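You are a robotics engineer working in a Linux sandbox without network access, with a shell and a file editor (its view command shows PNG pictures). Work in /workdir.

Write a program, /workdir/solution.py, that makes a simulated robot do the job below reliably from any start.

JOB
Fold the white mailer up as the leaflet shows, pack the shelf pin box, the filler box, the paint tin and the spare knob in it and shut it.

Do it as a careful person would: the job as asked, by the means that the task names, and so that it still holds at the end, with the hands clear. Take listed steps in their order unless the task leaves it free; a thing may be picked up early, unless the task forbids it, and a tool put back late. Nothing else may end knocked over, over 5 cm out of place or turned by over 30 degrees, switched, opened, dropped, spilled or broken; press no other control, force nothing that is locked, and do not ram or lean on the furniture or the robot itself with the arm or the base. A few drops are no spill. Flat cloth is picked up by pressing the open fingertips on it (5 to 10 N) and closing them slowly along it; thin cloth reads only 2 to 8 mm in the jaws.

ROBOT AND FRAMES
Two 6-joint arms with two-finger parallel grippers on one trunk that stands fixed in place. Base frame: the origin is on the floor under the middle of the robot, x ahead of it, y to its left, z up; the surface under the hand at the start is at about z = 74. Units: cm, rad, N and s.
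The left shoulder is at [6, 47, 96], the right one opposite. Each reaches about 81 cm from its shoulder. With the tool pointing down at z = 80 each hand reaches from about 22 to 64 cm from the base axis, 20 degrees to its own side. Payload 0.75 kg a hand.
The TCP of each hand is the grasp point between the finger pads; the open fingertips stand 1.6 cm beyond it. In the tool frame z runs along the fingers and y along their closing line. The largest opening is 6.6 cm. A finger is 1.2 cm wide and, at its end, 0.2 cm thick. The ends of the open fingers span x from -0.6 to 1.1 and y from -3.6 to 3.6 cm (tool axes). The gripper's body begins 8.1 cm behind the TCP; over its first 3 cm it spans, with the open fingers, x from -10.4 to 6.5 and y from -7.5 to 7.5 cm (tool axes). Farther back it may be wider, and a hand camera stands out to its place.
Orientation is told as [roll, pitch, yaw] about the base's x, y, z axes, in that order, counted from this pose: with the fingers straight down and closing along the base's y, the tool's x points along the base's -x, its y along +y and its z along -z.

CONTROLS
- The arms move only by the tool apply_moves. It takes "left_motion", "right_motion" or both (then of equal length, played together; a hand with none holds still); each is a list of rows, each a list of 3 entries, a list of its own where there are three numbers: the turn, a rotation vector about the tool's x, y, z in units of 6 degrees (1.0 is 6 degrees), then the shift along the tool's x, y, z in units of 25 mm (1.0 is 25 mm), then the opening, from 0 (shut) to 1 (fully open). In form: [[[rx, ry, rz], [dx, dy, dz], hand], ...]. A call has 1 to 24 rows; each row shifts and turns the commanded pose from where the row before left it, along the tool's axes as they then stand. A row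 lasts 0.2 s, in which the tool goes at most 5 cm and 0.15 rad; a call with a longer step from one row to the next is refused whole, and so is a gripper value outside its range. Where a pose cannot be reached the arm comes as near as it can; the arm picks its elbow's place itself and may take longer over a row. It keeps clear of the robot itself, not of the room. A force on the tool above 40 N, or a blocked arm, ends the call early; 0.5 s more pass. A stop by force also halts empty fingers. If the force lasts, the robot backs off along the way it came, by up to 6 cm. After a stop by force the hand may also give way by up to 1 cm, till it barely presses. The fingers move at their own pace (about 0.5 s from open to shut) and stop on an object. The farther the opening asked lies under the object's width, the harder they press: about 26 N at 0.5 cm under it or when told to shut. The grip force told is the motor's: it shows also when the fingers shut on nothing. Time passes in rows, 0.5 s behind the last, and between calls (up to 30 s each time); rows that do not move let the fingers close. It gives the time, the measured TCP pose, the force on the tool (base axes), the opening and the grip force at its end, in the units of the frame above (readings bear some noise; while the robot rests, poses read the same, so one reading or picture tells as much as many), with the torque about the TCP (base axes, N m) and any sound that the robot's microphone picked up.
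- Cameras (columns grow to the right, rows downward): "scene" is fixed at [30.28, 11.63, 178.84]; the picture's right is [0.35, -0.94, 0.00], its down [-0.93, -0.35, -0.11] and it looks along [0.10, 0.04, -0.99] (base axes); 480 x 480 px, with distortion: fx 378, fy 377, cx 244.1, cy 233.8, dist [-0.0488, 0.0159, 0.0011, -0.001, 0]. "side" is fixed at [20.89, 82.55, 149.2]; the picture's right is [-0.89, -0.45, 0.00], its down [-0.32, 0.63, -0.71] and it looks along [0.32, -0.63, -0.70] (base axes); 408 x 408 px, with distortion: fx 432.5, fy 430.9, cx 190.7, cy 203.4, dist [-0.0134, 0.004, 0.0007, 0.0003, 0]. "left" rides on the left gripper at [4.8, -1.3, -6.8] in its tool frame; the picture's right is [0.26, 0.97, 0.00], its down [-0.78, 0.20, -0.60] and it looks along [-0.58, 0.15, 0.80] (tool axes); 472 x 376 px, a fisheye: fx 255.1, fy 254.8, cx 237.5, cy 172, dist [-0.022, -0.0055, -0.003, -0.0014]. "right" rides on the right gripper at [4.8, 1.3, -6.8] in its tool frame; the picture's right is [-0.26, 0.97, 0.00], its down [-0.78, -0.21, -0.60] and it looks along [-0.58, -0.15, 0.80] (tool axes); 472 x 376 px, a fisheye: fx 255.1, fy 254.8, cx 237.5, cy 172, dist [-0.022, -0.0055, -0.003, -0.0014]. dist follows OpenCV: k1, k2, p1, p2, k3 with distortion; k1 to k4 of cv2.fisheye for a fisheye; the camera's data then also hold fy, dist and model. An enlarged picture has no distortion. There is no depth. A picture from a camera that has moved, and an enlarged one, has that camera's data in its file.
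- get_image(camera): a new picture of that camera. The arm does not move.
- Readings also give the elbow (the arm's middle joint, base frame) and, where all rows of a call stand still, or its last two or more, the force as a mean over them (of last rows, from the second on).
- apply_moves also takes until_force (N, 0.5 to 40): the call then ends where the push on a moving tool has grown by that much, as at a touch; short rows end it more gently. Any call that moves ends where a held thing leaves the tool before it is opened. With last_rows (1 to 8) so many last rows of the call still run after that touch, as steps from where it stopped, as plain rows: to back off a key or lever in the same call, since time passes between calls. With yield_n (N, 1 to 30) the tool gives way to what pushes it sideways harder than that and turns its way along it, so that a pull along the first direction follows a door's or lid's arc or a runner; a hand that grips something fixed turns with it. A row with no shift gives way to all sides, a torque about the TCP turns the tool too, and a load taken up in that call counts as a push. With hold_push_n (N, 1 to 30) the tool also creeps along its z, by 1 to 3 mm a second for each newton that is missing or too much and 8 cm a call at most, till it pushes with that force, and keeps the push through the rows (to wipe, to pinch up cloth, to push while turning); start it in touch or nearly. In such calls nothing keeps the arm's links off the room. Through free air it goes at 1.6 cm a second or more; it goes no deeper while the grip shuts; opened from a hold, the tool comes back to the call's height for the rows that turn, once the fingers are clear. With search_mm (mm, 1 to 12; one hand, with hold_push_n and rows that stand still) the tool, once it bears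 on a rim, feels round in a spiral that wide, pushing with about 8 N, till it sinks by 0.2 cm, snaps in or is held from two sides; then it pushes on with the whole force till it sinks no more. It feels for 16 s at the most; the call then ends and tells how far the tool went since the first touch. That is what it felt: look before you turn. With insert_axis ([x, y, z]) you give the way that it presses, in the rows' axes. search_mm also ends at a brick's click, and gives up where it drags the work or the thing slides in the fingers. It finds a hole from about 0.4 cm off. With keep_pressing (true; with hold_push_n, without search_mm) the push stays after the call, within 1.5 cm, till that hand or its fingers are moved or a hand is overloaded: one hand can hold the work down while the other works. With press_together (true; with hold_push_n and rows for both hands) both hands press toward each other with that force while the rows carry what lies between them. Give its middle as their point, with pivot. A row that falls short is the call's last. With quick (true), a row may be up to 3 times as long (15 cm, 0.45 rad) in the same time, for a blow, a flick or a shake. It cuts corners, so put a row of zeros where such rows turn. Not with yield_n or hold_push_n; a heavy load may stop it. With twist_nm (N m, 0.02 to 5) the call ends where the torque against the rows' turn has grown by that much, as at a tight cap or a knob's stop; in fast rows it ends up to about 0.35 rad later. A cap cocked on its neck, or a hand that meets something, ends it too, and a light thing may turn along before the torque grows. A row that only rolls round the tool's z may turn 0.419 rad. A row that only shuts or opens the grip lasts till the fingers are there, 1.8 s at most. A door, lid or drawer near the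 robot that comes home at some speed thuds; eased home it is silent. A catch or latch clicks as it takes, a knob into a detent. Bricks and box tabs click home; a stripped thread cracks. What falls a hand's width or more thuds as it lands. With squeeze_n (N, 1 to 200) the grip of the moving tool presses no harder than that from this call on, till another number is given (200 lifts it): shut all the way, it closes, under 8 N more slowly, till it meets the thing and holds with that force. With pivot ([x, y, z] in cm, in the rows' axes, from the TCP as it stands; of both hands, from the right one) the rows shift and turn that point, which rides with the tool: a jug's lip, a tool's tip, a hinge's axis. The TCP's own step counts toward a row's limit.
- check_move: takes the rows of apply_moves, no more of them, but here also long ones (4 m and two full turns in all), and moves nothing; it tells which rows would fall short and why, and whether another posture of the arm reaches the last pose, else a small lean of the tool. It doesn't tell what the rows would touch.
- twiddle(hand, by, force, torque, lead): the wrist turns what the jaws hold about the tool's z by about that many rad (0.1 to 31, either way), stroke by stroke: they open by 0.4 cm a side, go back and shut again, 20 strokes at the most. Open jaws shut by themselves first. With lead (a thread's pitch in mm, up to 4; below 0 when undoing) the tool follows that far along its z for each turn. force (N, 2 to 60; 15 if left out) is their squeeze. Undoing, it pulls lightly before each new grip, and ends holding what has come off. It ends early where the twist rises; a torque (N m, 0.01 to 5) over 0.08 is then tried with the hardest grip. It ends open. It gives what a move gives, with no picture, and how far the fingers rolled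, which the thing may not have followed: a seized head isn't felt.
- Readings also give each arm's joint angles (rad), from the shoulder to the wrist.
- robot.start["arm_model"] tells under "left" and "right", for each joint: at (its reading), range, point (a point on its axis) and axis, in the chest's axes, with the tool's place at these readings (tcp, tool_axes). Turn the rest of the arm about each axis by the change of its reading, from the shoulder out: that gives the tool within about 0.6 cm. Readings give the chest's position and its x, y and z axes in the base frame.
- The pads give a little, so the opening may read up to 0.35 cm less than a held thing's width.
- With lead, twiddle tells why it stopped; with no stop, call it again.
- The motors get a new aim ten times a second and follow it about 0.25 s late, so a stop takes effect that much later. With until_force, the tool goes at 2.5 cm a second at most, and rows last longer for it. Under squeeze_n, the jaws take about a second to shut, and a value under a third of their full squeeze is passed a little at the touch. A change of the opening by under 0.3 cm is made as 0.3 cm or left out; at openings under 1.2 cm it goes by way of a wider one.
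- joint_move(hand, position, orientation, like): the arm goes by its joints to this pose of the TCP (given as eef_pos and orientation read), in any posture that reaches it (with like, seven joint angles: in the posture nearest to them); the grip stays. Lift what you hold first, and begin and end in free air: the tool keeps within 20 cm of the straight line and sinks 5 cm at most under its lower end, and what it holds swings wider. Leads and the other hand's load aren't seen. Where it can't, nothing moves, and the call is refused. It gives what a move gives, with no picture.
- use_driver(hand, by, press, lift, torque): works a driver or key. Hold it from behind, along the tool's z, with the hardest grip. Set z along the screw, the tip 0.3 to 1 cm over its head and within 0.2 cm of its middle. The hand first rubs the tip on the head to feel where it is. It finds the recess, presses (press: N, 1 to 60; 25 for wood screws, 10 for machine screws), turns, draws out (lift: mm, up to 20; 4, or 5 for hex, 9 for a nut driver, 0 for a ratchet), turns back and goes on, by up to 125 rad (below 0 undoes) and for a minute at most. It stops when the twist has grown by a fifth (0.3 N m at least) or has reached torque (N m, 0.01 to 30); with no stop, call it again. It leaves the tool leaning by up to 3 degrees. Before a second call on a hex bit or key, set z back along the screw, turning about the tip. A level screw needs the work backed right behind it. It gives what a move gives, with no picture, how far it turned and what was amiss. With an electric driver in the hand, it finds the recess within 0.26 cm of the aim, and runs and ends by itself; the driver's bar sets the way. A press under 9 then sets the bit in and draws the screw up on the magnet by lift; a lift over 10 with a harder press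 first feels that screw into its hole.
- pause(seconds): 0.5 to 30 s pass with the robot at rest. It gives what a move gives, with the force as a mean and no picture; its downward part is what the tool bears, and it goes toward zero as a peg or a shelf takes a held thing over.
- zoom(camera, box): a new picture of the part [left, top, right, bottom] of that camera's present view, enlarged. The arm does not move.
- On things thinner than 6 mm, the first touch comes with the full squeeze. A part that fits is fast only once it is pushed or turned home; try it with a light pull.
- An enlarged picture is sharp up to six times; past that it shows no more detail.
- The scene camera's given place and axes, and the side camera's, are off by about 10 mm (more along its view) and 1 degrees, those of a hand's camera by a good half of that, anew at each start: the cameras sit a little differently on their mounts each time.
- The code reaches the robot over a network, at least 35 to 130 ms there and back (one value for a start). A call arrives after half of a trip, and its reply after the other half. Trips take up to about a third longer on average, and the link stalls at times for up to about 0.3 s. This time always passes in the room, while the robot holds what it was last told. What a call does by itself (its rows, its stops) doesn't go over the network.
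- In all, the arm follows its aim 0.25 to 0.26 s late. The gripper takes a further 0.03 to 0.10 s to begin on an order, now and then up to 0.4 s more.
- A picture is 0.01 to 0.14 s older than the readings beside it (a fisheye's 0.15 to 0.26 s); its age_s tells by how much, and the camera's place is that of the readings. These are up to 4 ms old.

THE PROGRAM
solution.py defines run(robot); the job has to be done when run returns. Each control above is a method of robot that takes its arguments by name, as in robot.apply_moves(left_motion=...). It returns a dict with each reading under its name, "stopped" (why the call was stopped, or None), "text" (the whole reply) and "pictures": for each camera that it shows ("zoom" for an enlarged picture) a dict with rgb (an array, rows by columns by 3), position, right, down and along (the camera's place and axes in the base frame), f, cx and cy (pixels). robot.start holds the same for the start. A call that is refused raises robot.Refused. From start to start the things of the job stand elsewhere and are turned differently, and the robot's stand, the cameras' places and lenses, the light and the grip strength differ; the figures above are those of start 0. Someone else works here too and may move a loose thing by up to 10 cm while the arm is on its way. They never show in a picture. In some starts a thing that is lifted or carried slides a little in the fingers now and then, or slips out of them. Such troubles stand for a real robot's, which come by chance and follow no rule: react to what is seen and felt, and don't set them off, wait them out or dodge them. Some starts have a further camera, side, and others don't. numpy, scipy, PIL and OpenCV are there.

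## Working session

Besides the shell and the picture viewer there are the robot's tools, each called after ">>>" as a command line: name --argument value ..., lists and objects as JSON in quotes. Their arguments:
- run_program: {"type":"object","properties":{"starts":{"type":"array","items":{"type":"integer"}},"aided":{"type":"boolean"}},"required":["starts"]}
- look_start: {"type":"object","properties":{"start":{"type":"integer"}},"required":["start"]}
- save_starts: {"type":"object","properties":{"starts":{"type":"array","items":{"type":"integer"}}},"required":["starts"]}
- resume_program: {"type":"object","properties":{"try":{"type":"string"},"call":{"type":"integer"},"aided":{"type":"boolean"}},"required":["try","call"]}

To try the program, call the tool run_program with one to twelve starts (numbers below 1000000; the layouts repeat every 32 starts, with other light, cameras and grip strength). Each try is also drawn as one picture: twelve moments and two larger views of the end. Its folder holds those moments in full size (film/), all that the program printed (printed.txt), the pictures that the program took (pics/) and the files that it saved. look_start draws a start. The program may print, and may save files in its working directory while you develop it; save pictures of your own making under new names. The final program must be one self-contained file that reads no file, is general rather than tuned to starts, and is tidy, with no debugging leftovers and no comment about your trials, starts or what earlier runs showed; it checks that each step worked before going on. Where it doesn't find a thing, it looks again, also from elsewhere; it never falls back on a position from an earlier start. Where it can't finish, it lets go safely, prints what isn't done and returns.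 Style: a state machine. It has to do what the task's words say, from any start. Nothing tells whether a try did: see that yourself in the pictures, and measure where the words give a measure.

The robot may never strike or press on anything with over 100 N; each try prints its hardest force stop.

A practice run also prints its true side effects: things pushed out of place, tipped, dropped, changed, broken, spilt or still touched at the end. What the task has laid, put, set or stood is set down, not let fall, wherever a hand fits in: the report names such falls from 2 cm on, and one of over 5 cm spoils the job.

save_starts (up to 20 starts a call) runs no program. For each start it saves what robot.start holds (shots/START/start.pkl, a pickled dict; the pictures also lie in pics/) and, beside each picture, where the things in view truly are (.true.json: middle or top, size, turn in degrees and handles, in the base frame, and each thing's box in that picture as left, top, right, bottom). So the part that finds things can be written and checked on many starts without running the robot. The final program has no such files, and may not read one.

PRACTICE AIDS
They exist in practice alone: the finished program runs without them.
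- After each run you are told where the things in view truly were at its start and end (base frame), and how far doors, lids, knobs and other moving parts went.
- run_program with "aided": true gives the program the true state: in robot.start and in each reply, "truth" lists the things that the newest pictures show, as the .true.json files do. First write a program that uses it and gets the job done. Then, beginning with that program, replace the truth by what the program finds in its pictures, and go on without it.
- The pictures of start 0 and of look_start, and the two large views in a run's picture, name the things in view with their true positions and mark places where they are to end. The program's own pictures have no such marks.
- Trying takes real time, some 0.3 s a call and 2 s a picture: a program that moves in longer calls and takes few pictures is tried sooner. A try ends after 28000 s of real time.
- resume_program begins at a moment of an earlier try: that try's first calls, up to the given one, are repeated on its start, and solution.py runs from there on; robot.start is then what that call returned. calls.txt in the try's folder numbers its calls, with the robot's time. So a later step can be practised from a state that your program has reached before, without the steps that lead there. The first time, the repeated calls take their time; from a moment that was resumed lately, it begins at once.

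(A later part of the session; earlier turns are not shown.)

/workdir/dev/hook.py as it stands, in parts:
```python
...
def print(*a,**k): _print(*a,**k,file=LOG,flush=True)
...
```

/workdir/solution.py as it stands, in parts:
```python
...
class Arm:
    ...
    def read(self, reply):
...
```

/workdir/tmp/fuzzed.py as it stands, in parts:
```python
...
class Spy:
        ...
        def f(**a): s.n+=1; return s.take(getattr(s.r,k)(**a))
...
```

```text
truly, at the end (base frame, cm): white mailer middle [47.1, 24.9, 74.2], turned 141.0 degrees; white mailer inside top [46.8, 24.6, 74.3], turned 141.0 degrees; filler box middle [50.2, 21.5, 75.2], turned -129.0 degrees; paint tin middle [45.8, 22.7, 75.4], turned 115.0 degrees; spare knob middle [48.4, 24.9, 75.4], turned -20.0 degrees; white mailer right wall top middle [40.4, 30.2, 79.9], turned to 93.8 degrees (shut 90.0, open 0.0); white mailer right front ear middle [42.3, 32.6, 76.9], turned to 89.5 degrees (shut 90.0, open 0.0); white mailer right outer wall middle [40.1, 30.4, 77.1], turned to 89.5 degrees (shut 90.0, open 0.0); white mailer right lid wing middle [41.1, 29.6, 77.6], turned to 94.3 degrees (shut 90.0, open 0.0); white mailer right inner wall middle [40.7, 30.0, 77.1], turned to 85.5 degrees (shut 90.0, open 0.0); white mailer right back ear middle [38.6, 27.9, 76.9], turned to 89.5 degrees (shut 90.0, open 0.0); white mailer lid middle [47.0, 24.9, 79.7], turned to 91.2 degrees (shut 90.0, open 0.0); white mailer front wall middle [50.5, 29.1, 77.0], turned to 89.2 degrees (shut 90.0, open 0.0); white mailer tuck flap middle [50.3, 28.9, 77.0], turned to 88.4 degrees (shut 90.0, open 0.0); white mailer back wall middle [43.7, 20.7, 77.1], turned to 91.3 degrees (shut 90.0, open 0.0); white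 mailer left wall top middle [53.7, 19.6, 79.9], turned to 95.0 degrees (shut 90.0, open 0.0)
truly, parts that move: white mailer front wall turns from 90 (shut) to 0 (open) degrees: 0 at the start, -1.1 to 140.8 on the way, 89.2 at the end; white mailer right front ear turns from 90 (shut) to 0 (open) degrees: -0 at the start, -11.5 to 153 on the way, 89.5 at the end; white mailer right outer wall turns from 90 (shut) to 0 (open) degrees: -0 at the start, -0 to 90.5 on the way, 89.5 at the end; white mailer back wall turns from 90 (shut) to 0 (open) degrees: -0 at the start, -0.1 to 138.5 on the way, 91.3 at the end; white mailer left front ear turns from 90 (shut) to 0 (open) degrees: -0 at the start, -11.3 to 153.8 on the way, 89.5 at the end; white mailer left outer wall turns from 90 (shut) to 0 (open) degrees: -0 at the start, -0 to 90.4 on the way, 89.6 at the end; white mailer right wall top turns from 90 (shut) to 0 (open) degrees: 0 at the start, -0.1 to 99.1 on the way, 93.8 at the end; white mailer right back ear turns from 90 (shut) to 0 (open) degrees: 0 at the start, -5 to 149.9 on the way, 89.5 at the end
Trouble while shutting the lid: the mailer is not where it was expected
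The mailer is folded, packed and shut.

start 198: the program ran to its end; ended at 1252 s after 671 calls; force stops 0; side effects: none; picture: runs/105_start198/film.png
truly, at the start (base frame, cm): white mailer middle [43.3, 39.6, 74.1], turned -79.0 degrees; shelf pin box middle [44.0, 0.3, 75.4], turned -28.0 degrees; white mailer inside top [43.7, 39.7, 74.3], turned -79.0 degrees; filler box middle [50.1, -4.4, 75.3], turned 55.0 degrees; paint tin middle [38.9, -7.8, 75.5], turned -32.0 degrees; spare knob middle [45.1, -12.1, 75.5], turned -32.0 degrees; white mailer right front ear middle [37.3, 27.4, 74.1], turned to -0.0 degrees (shut 90.0, open 0.0); shallow blue tray middle [44.6, -5.7, 74.7], turned -32.0 degrees; white mailer front wall middle [35.2, 38.0, 74.1], turned to 0.0 degrees (shut 90.0, open 0.0); white mailer right outer wall middle [45.5, 28.1, 74.1], turned to -0.0 degrees (shut 90.0, open 0.0); white mailer right wall top middle [46.1, 24.9, 74.1], turned to 0.0 degrees (shut 90.0, open 0.0); white mailer right inner wall middle [46.7, 21.8, 74.1], turned to 0.0 degrees (shut 90.0, open 0.0); white mailer right back ear middle [53.4, 30.5, 74.1], turned to 0.0 degrees (shut 90.0, open 0.0); white mailer left front ear middle [33.2, 48.7, 74.1], turned to -0.0 degrees (shut 90.0, open 0.0); white mailer back wall middle [51.5, 41.2, 74.1], turned to -0.0 degrees (shut 90.0, open 0.0); white mailer left outer wall middle [41.1, 51.1, 74.1], turned to -0.0 degrees (shut 90.0, open 0.0)
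truly, at the end (base frame, cm): white mailer middle [41.4, 21.8, 74.2], turned 147.0 degrees; shelf pin box middle [38.8, 24.2, 75.3], turned -123.0 degrees; white mailer inside top [41.2, 21.4, 74.3], turned 147.0 degrees; filler box middle [45.2, 19.7, 75.2], turned 57.0 degrees; paint tin middle [40.7, 19.8, 75.4], turned -106.0 degrees; spare knob middle [43.1, 22.8, 75.4], turned -157.0 degrees; white mailer right wall top middle [34.2, 26.4, 79.9], turned to 93.4 degrees (shut 90.0, open 0.0); white mailer right front ear middle [35.9, 28.9, 76.9], turned to 89.5 degrees (shut 90.0, open 0.0); white mailer right lid wing middle [34.9, 25.9, 77.6], turned to 89.2 degrees (shut 90.0, open 0.0); white mailer right outer wall middle [34.0, 26.5, 77.1], turned to 89.5 degrees (shut 90.0, open 0.0); white mailer right inner wall middle [34.6, 26.2, 77.1], turned to 85.8 degrees (shut 90.0, open 0.0); white mailer front wall middle [44.4, 26.4, 77.0], turned to 89.1 degrees (shut 90.0, open 0.0); white mailer tuck flap middle [44.2, 26.1, 77.0], turned to 88.4 degrees (shut 90.0, open 0.0); white mailer lid middle [41.4, 21.7, 79.7], turned to 91.1 degrees (shut 90.0, open 0.0); white mailer right back ear middle [32.6, 23.9, 76.9], turned to 89.5 degrees (shut 90.0, open 0.0); white mailer left wall top middle [48.6, 17.2, 79.9], turned to 94.8 degrees (shut 90.0, open 0.0)
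truly, parts that move: white mailer right front ear turns from 90 (shut) to 0 (open) degrees: -0 at the start, -16.4 to 162.3 on the way, 89.5 at the end; white mailer front wall turns from 90 (shut) to 0 (open) degrees: 0 at the start, 0 to 142.9 on the way, 89.1 at the end; white mailer right outer wall turns from 90 (shut) to 0 (open) degrees: -0 at the start, -0 to 90.5 on the way, 89.5 at the end; white mailer right wall top turns from 90 (shut) to 0 (open) degrees: 0 at the start, -0.1 to 98.8 on the way, 93.4 at the end; white mailer right inner wall turns from 90 (shut) to 0 (open) degrees: 0 at the start, -0.2 to 107 on the way, 85.8 at the end; white mailer right back ear turns from 90 (shut) to 0 (open) degrees: 0 at the start, -1.4 to 156.6 on the way, 89.5 at the end; white mailer left front ear turns from 90 (shut) to 0 (open) degrees: -0 at the start, -17.5 to 154.9 on the way, 89.5 at the end; white mailer back wall turns from 90 (shut) to 0 (open) degrees: -0 at the start, -0.2 to 138.5 on the way, 91.3 at the end
The mailer is folded, packed and shut.

start 199: the program ran to its end; ended at 1286 s after 668 calls; force stops 0; side effects: none; picture: runs/105_start199/film.png
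truly, at the start (base frame, cm): white mailer middle [41.6, 24.2, 74.1], turned 36.0 degrees; shelf pin box middle [44.5, -9.5, 75.4], turned -107.0 degrees; white mailer inside top [41.3, 24.6, 74.3], turned 36.0 degrees; filler box middle [40.9, -16.4, 75.3], turned -24.0 degrees; paint tin middle [35.5, -6.0, 75.5], turned -111.0 degrees; spare knob middle [32.4, -12.8, 75.5], turned -111.0 degrees; white mailer left outer wall middle [32.1, 17.3, 74.1], turned to -0.0 degrees (shut 90.0, open 0.0); white mailer left wall top middle [29.5, 15.4, 74.1], turned to 0.0 degrees (shut 90.0, open 0.0); white mailer left inner wall middle [26.9, 13.5, 74.1], turned to 0.0 degrees (shut 90.0, open 0.0); white mailer left front ear middle [37.7, 11.2, 74.1], turned to -0.0 degrees (shut 90.0, open 0.0); white mailer left back ear middle [28.0, 24.4, 74.1], turned to 0.0 degrees (shut 90.0, open 0.0); white mailer front wall middle [46.5, 17.6, 74.1], turned to 0.0 degrees (shut 90.0, open 0.0); white mailer back wall middle [36.7, 30.9, 74.1], turned to -0.0 degrees (shut 90.0, open 0.0); white mailer left lid wing middle [23.9, 31.7, 74.1], turned to 0.0 degrees (shut 90.0, open 0.0); shallow blue tray middle [38.6, -11.2, 74.7], turned -111.0 degrees; white mailer lid middle [31.8, 37.5, 74.1], turned to -0.0 degrees (shut 90.0, open 0.0)
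truly, at the end (base frame, cm): white mailer middle [47.0, 13.8, 74.1], turned -52.0 degrees; shelf pin box middle [49.1, 11.0, 75.3], turned 37.0 degrees; white mailer inside top [47.4, 14.1, 74.3], turned -52.0 degrees; filler box middle [44.3, 17.9, 75.2], turned 38.0 degrees; paint tin middle [48.8, 16.1, 75.4], turned 10.0 degrees; spare knob middle [44.7, 14.3, 75.4], turned -89.0 degrees; white mailer left wall top middle [41.8, 20.6, 79.9], turned to 93.6 degrees (shut 90.0, open 0.0); white mailer left back ear middle [44.2, 22.4, 76.9], turned to 89.5 degrees (shut 90.0, open 0.0); white mailer left outer wall middle [41.6, 20.8, 77.1], turned to 89.5 degrees (shut 90.0, open 0.0); white mailer left lid wing middle [42.5, 19.8, 77.6], turned to 96.4 degrees (shut 90.0, open 0.0); white mailer left inner wall middle [42.1, 20.3, 77.1], turned to 85.7 degrees (shut 90.0, open 0.0); white mailer left front ear middle [39.4, 18.7, 76.9], turned to 89.5 degrees (shut 90.0, open 0.0); white mailer lid middle [47.1, 13.8, 79.7], turned to 91.3 degrees (shut 90.0, open 0.0); white mailer back wall middle [51.3, 17.1, 77.1], turned to 91.2 degrees (shut 90.0, open 0.0); shallow blue tray middle [38.5, -10.5, 74.7], turned -110.0 degrees
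truly, parts that move: white mailer left outer wall turns from 90 (shut) to 0 (open) degrees: -0 at the start, -0.2 to 90.5 on the way, 89.5 at the end; white mailer left wall top turns from 90 (shut) to 0 (open) degrees: 0 at the start, -0.1 to 99.6 on the way, 93.6 at the end; white mailer left inner wall turns from 90 (shut) to 0 (open) degrees: 0 at the start, -0.1 to 109.5 on the way, 85.7 at the end; white mailer left front ear turns from 90 (shut) to 0 (open) degrees: -0 at the start, -4.9 to 156.3 on the way, 89.5 at the end; white mailer left back ear turns from 90 (shut) to 0 (open) degrees: 0 at the start, -1.4 to 146.8 on the way, 89.5 at the end; white mailer front wall turns from 90 (shut) to 0 (open) degrees: 0 at the start, -0.1 to 138.1 on the way, 89.2 at the end; white mailer back wall turns from 90 (shut) to 0 (open) degrees: -0 at the start, -0.3 to 137.6 on the way, 91.2 at the end; white mailer left lid wing turns from 90 (shut) to 0 (open) degrees: 0 at the start, 0 to 164.7 on the way, 96.4 at the end
The mailer is folded, packed and shut.

start 200: the program ran to its end; ended at 1377 s after 704 calls; force stops 0; side effects: none; picture: runs/105_start200/film.png
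truly, at the start (base frame, cm): white mailer middle [49.5, 31.0, 74.1], turned -164.0 degrees; shelf pin box middle [41.3, -11.2, 75.4], turned 92.0 degrees; white mailer inside top [49.6, 30.6, 74.3], turned -164.0 degrees; filler box middle [42.4, -3.5, 75.3], turned 175.0 degrees; paint tin middle [50.9, -11.5, 75.5], turned 88.0 degrees; spare knob middle [51.6, -4.0, 75.5], turned 88.0 degrees; white mailer right outer wall middle [38.2, 27.8, 74.1], turned to -0.0 degrees (shut 90.0, open 0.0); white mailer right wall top middle [35.1, 27.0, 74.1], turned to -0.0 degrees (shut 90.0, open 0.0); white mailer right inner wall middle [32.0, 26.1, 74.1], turned to -0.0 degrees (shut 90.0, open 0.0); white mailer right back ear middle [41.2, 20.2, 74.1], turned to 0.0 degrees (shut 90.0, open 0.0); white mailer right front ear middle [36.8, 35.9, 74.1], turned to -0.0 degrees (shut 90.0, open 0.0); white mailer back wall middle [51.7, 23.0, 74.1], turned to -0.0 degrees (shut 90.0, open 0.0); white mailer front wall middle [47.3, 39.0, 74.1], turned to 0.0 degrees (shut 90.0, open 0.0); white mailer right lid wing middle [44.5, 12.5, 74.1], turned to 0.0 degrees (shut 90.0, open 0.0); white mailer lid middle [53.9, 15.1, 74.1], turned to -0.0 degrees (shut 90.0, open 0.0); shallow blue tray middle [46.2, -7.6, 74.7], turned 88.0 degrees
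truly, at the end (base frame, cm): white mailer middle [46.7, 15.7, 74.1], turned -45.0 degrees; shelf pin box middle [49.4, 13.1, 75.3], turned -135.0 degrees; white mailer inside top [47.0, 15.9, 74.3], turned -45.0 degrees; filler box middle [43.7, 18.8, 75.2], turned -135.0 degrees; paint tin middle [48.3, 17.4, 75.4], turned -160.0 degrees; spare knob middle [44.8, 15.4, 75.4], turned 54.0 degrees; white mailer left wall top middle [40.7, 21.7, 79.9], turned to 93.8 degrees (shut 90.0, open 0.0); white mailer left back ear middle [42.8, 23.8, 76.9], turned to 89.5 degrees (shut 90.0, open 0.0); white mailer left outer wall middle [40.4, 21.9, 77.1], turned to 89.5 degrees (shut 90.0, open 0.0); white mailer left lid wing middle [41.4, 21.0, 77.6], turned to 95.5 degrees (shut 90.0, open 0.0); white mailer left inner wall middle [40.9, 21.4, 77.1], turned to 85.5 degrees (shut 90.0, open 0.0); white mailer left front ear middle [38.5, 19.5, 76.9], turned to 89.5 degrees (shut 90.0, open 0.0); white mailer lid middle [46.7, 15.7, 79.7], turned to 91.3 degrees (shut 90.0, open 0.0); white mailer back wall middle [50.5, 19.4, 77.1], turned to 91.2 degrees (shut 90.0, open 0.0)
truly, parts that move: white mailer right outer wall turns from 90 (shut) to 0 (open) degrees: -0 at the start, -0 to 90.4 on the way, 89.5 at the end; white mailer right wall top turns from 90 (shut) to 0 (open) degrees: -0 at the start, -0.1 to 99.6 on the way, 86.6 at the end; white mailer right inner wall turns from 90 (shut) to 0 (open) degrees: -0 at the start, -0.1 to 108.4 on the way, 92.7 at the end; white mailer right back ear turns from 90 (shut) to 0 (open) degrees: 0 at the start, -6 to 154.2 on the way, 89.5 at the end; white mailer right front ear turns from 90 (shut) to 0 (open)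 degrees: -0 at the start, -5.9 to 151.1 on the way, 89.5 at the end; white mailer back wall turns from 90 (shut) to 0 (open) degrees: -0 at the start, -0.4 to 137.7 on the way, 91.2 at the end; white mailer front wall turns from 90 (shut) to 0 (open) degrees: 0 at the start, 0 to 138 on the way, 89.2 at the end; white mailer right lid wing turns from 90 (shut) to 0 (open) degrees: 0 at the start, -0.1 to 154.3 on the way, 90.2 at the end
Trouble while standing the front and back walls up: the card is not between the fingers
The mailer is folded, packed and shut.
```

```bash
cd /workdir && python - <<'EOF'
import glob,cv2,numpy as np
ims=[]
def add(f,tag):
    im=cv2.resize(cv2.imread(f),(300,239),interpolation=cv2.INTER_AREA); cv2.putText(im,tag+' '+f.split('/')[-1][:-4],(3,14),0,.5,(0,0,255),1); ims.append(im)
def pics(r): return sorted(glob.glob('runs/%s/pics/*_left.png'%r))
p=pics('105_start197')
for k in (-11,-9,-7,-5,-4,-1): add(p[k],'197')
for r in ('104_start172','104_start183','105_start195','105_start199','105_start200','104_start167'): add(pics(r)[-1],r[-3:])
cv2.imwrite('tmp/pk.png',np.vstack([np.hstack(ims[i:i+4]) for i in range(0,12,4)]))
EOF
```

```text
(no output)
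```

View /workdir/tmp/pk.png

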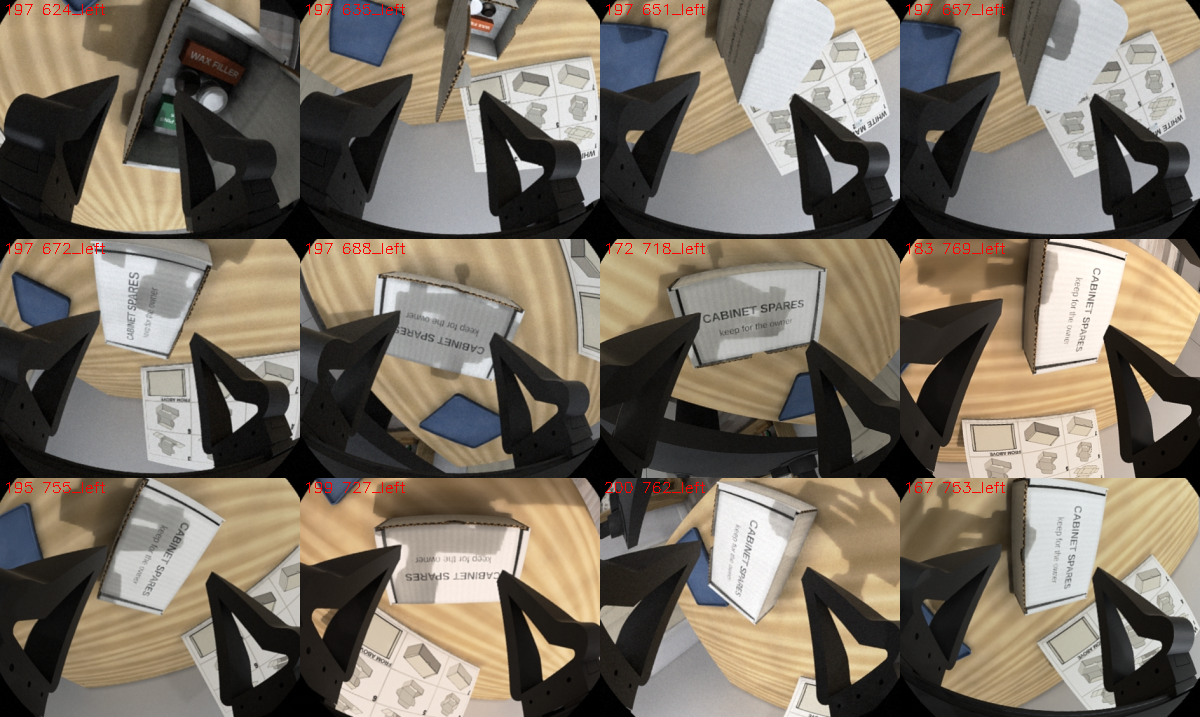

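```bash
cd /workdir && cmp solution.py keep/solution_104.py && cmp solution.py runs/105_start200/solution.py && echo "same as tried"; grep -n "^import\|^from" solution.py; grep -n -i "open(\|pickle\|truth\|imwrite\|imread\|\.note(\|debug\|todo\|trial\|start [0-9]\|run [0-9]\|sleep" solution.py | head; grep -n "print(" solution.py | cut -c1-140; cat runs/10[45]_start*/printed.txt | sort | uniq -c; python - <<'EOF'
import ast,re
s=open('/workdir/solution.py').read(); t=ast.parse(s)
names=[n.name for n in ast.walk(t) if isinstance(n,(ast.FunctionDef,ast.ClassDef))]+[x.id for n in t.body if isinstance(n,ast.Assign) for g in n.targets for x in ast.walk(g) if isinstance(x,ast.Name)]
print('unused:',[n for n in set(names) if len(re.findall(r'\b%s\b'%n,s))<2])
EOF
```

```text
same as tried
6:import collections
7:import copy
8:import functools
9:import itertools
10:import re
12:import cv2
13:import numpy as np
14:from scipy.ndimage import binary_propagation
15:from scipy.optimize import least_squares
16:from scipy.spatial.transform import Rotation
668:            trials = np.tile(best['z'], (int(min(6 * self.spread[i] / (3 * DEG), 45)), 1))
669:            trials[:, i] = np.linspace(-3, 3, len(trials))
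670:            z = max(trials, key=self.rough_score)
1688:                print('While backing off:', trouble)
2616:            print('Trouble while %s: %s' % (self.PARTS[self.state], trouble))
2624:            print('The mailer is folded, packed and shut.')
2627:            print('Giving up after %s. Not done: %s.' % (why, '; '.join(self.PARTS[part] for part in parts[parts.index(self.state):])))
2632:                print('While drawing the hands back:', trouble)
     24 The mailer is folded, packed and shut.
      3 Trouble while folding the lid's wings: the mailer is not where it was expected
      3 Trouble while folding the tuck flap: the mailer is not where it was expected
      2 Trouble while packing the things: the filler box is not between the fingers
      1 Trouble while shutting the lid: the mailer is not where it was expected
      1 Trouble while standing the front and back walls up: the card is not between the fingers
unused: []
```

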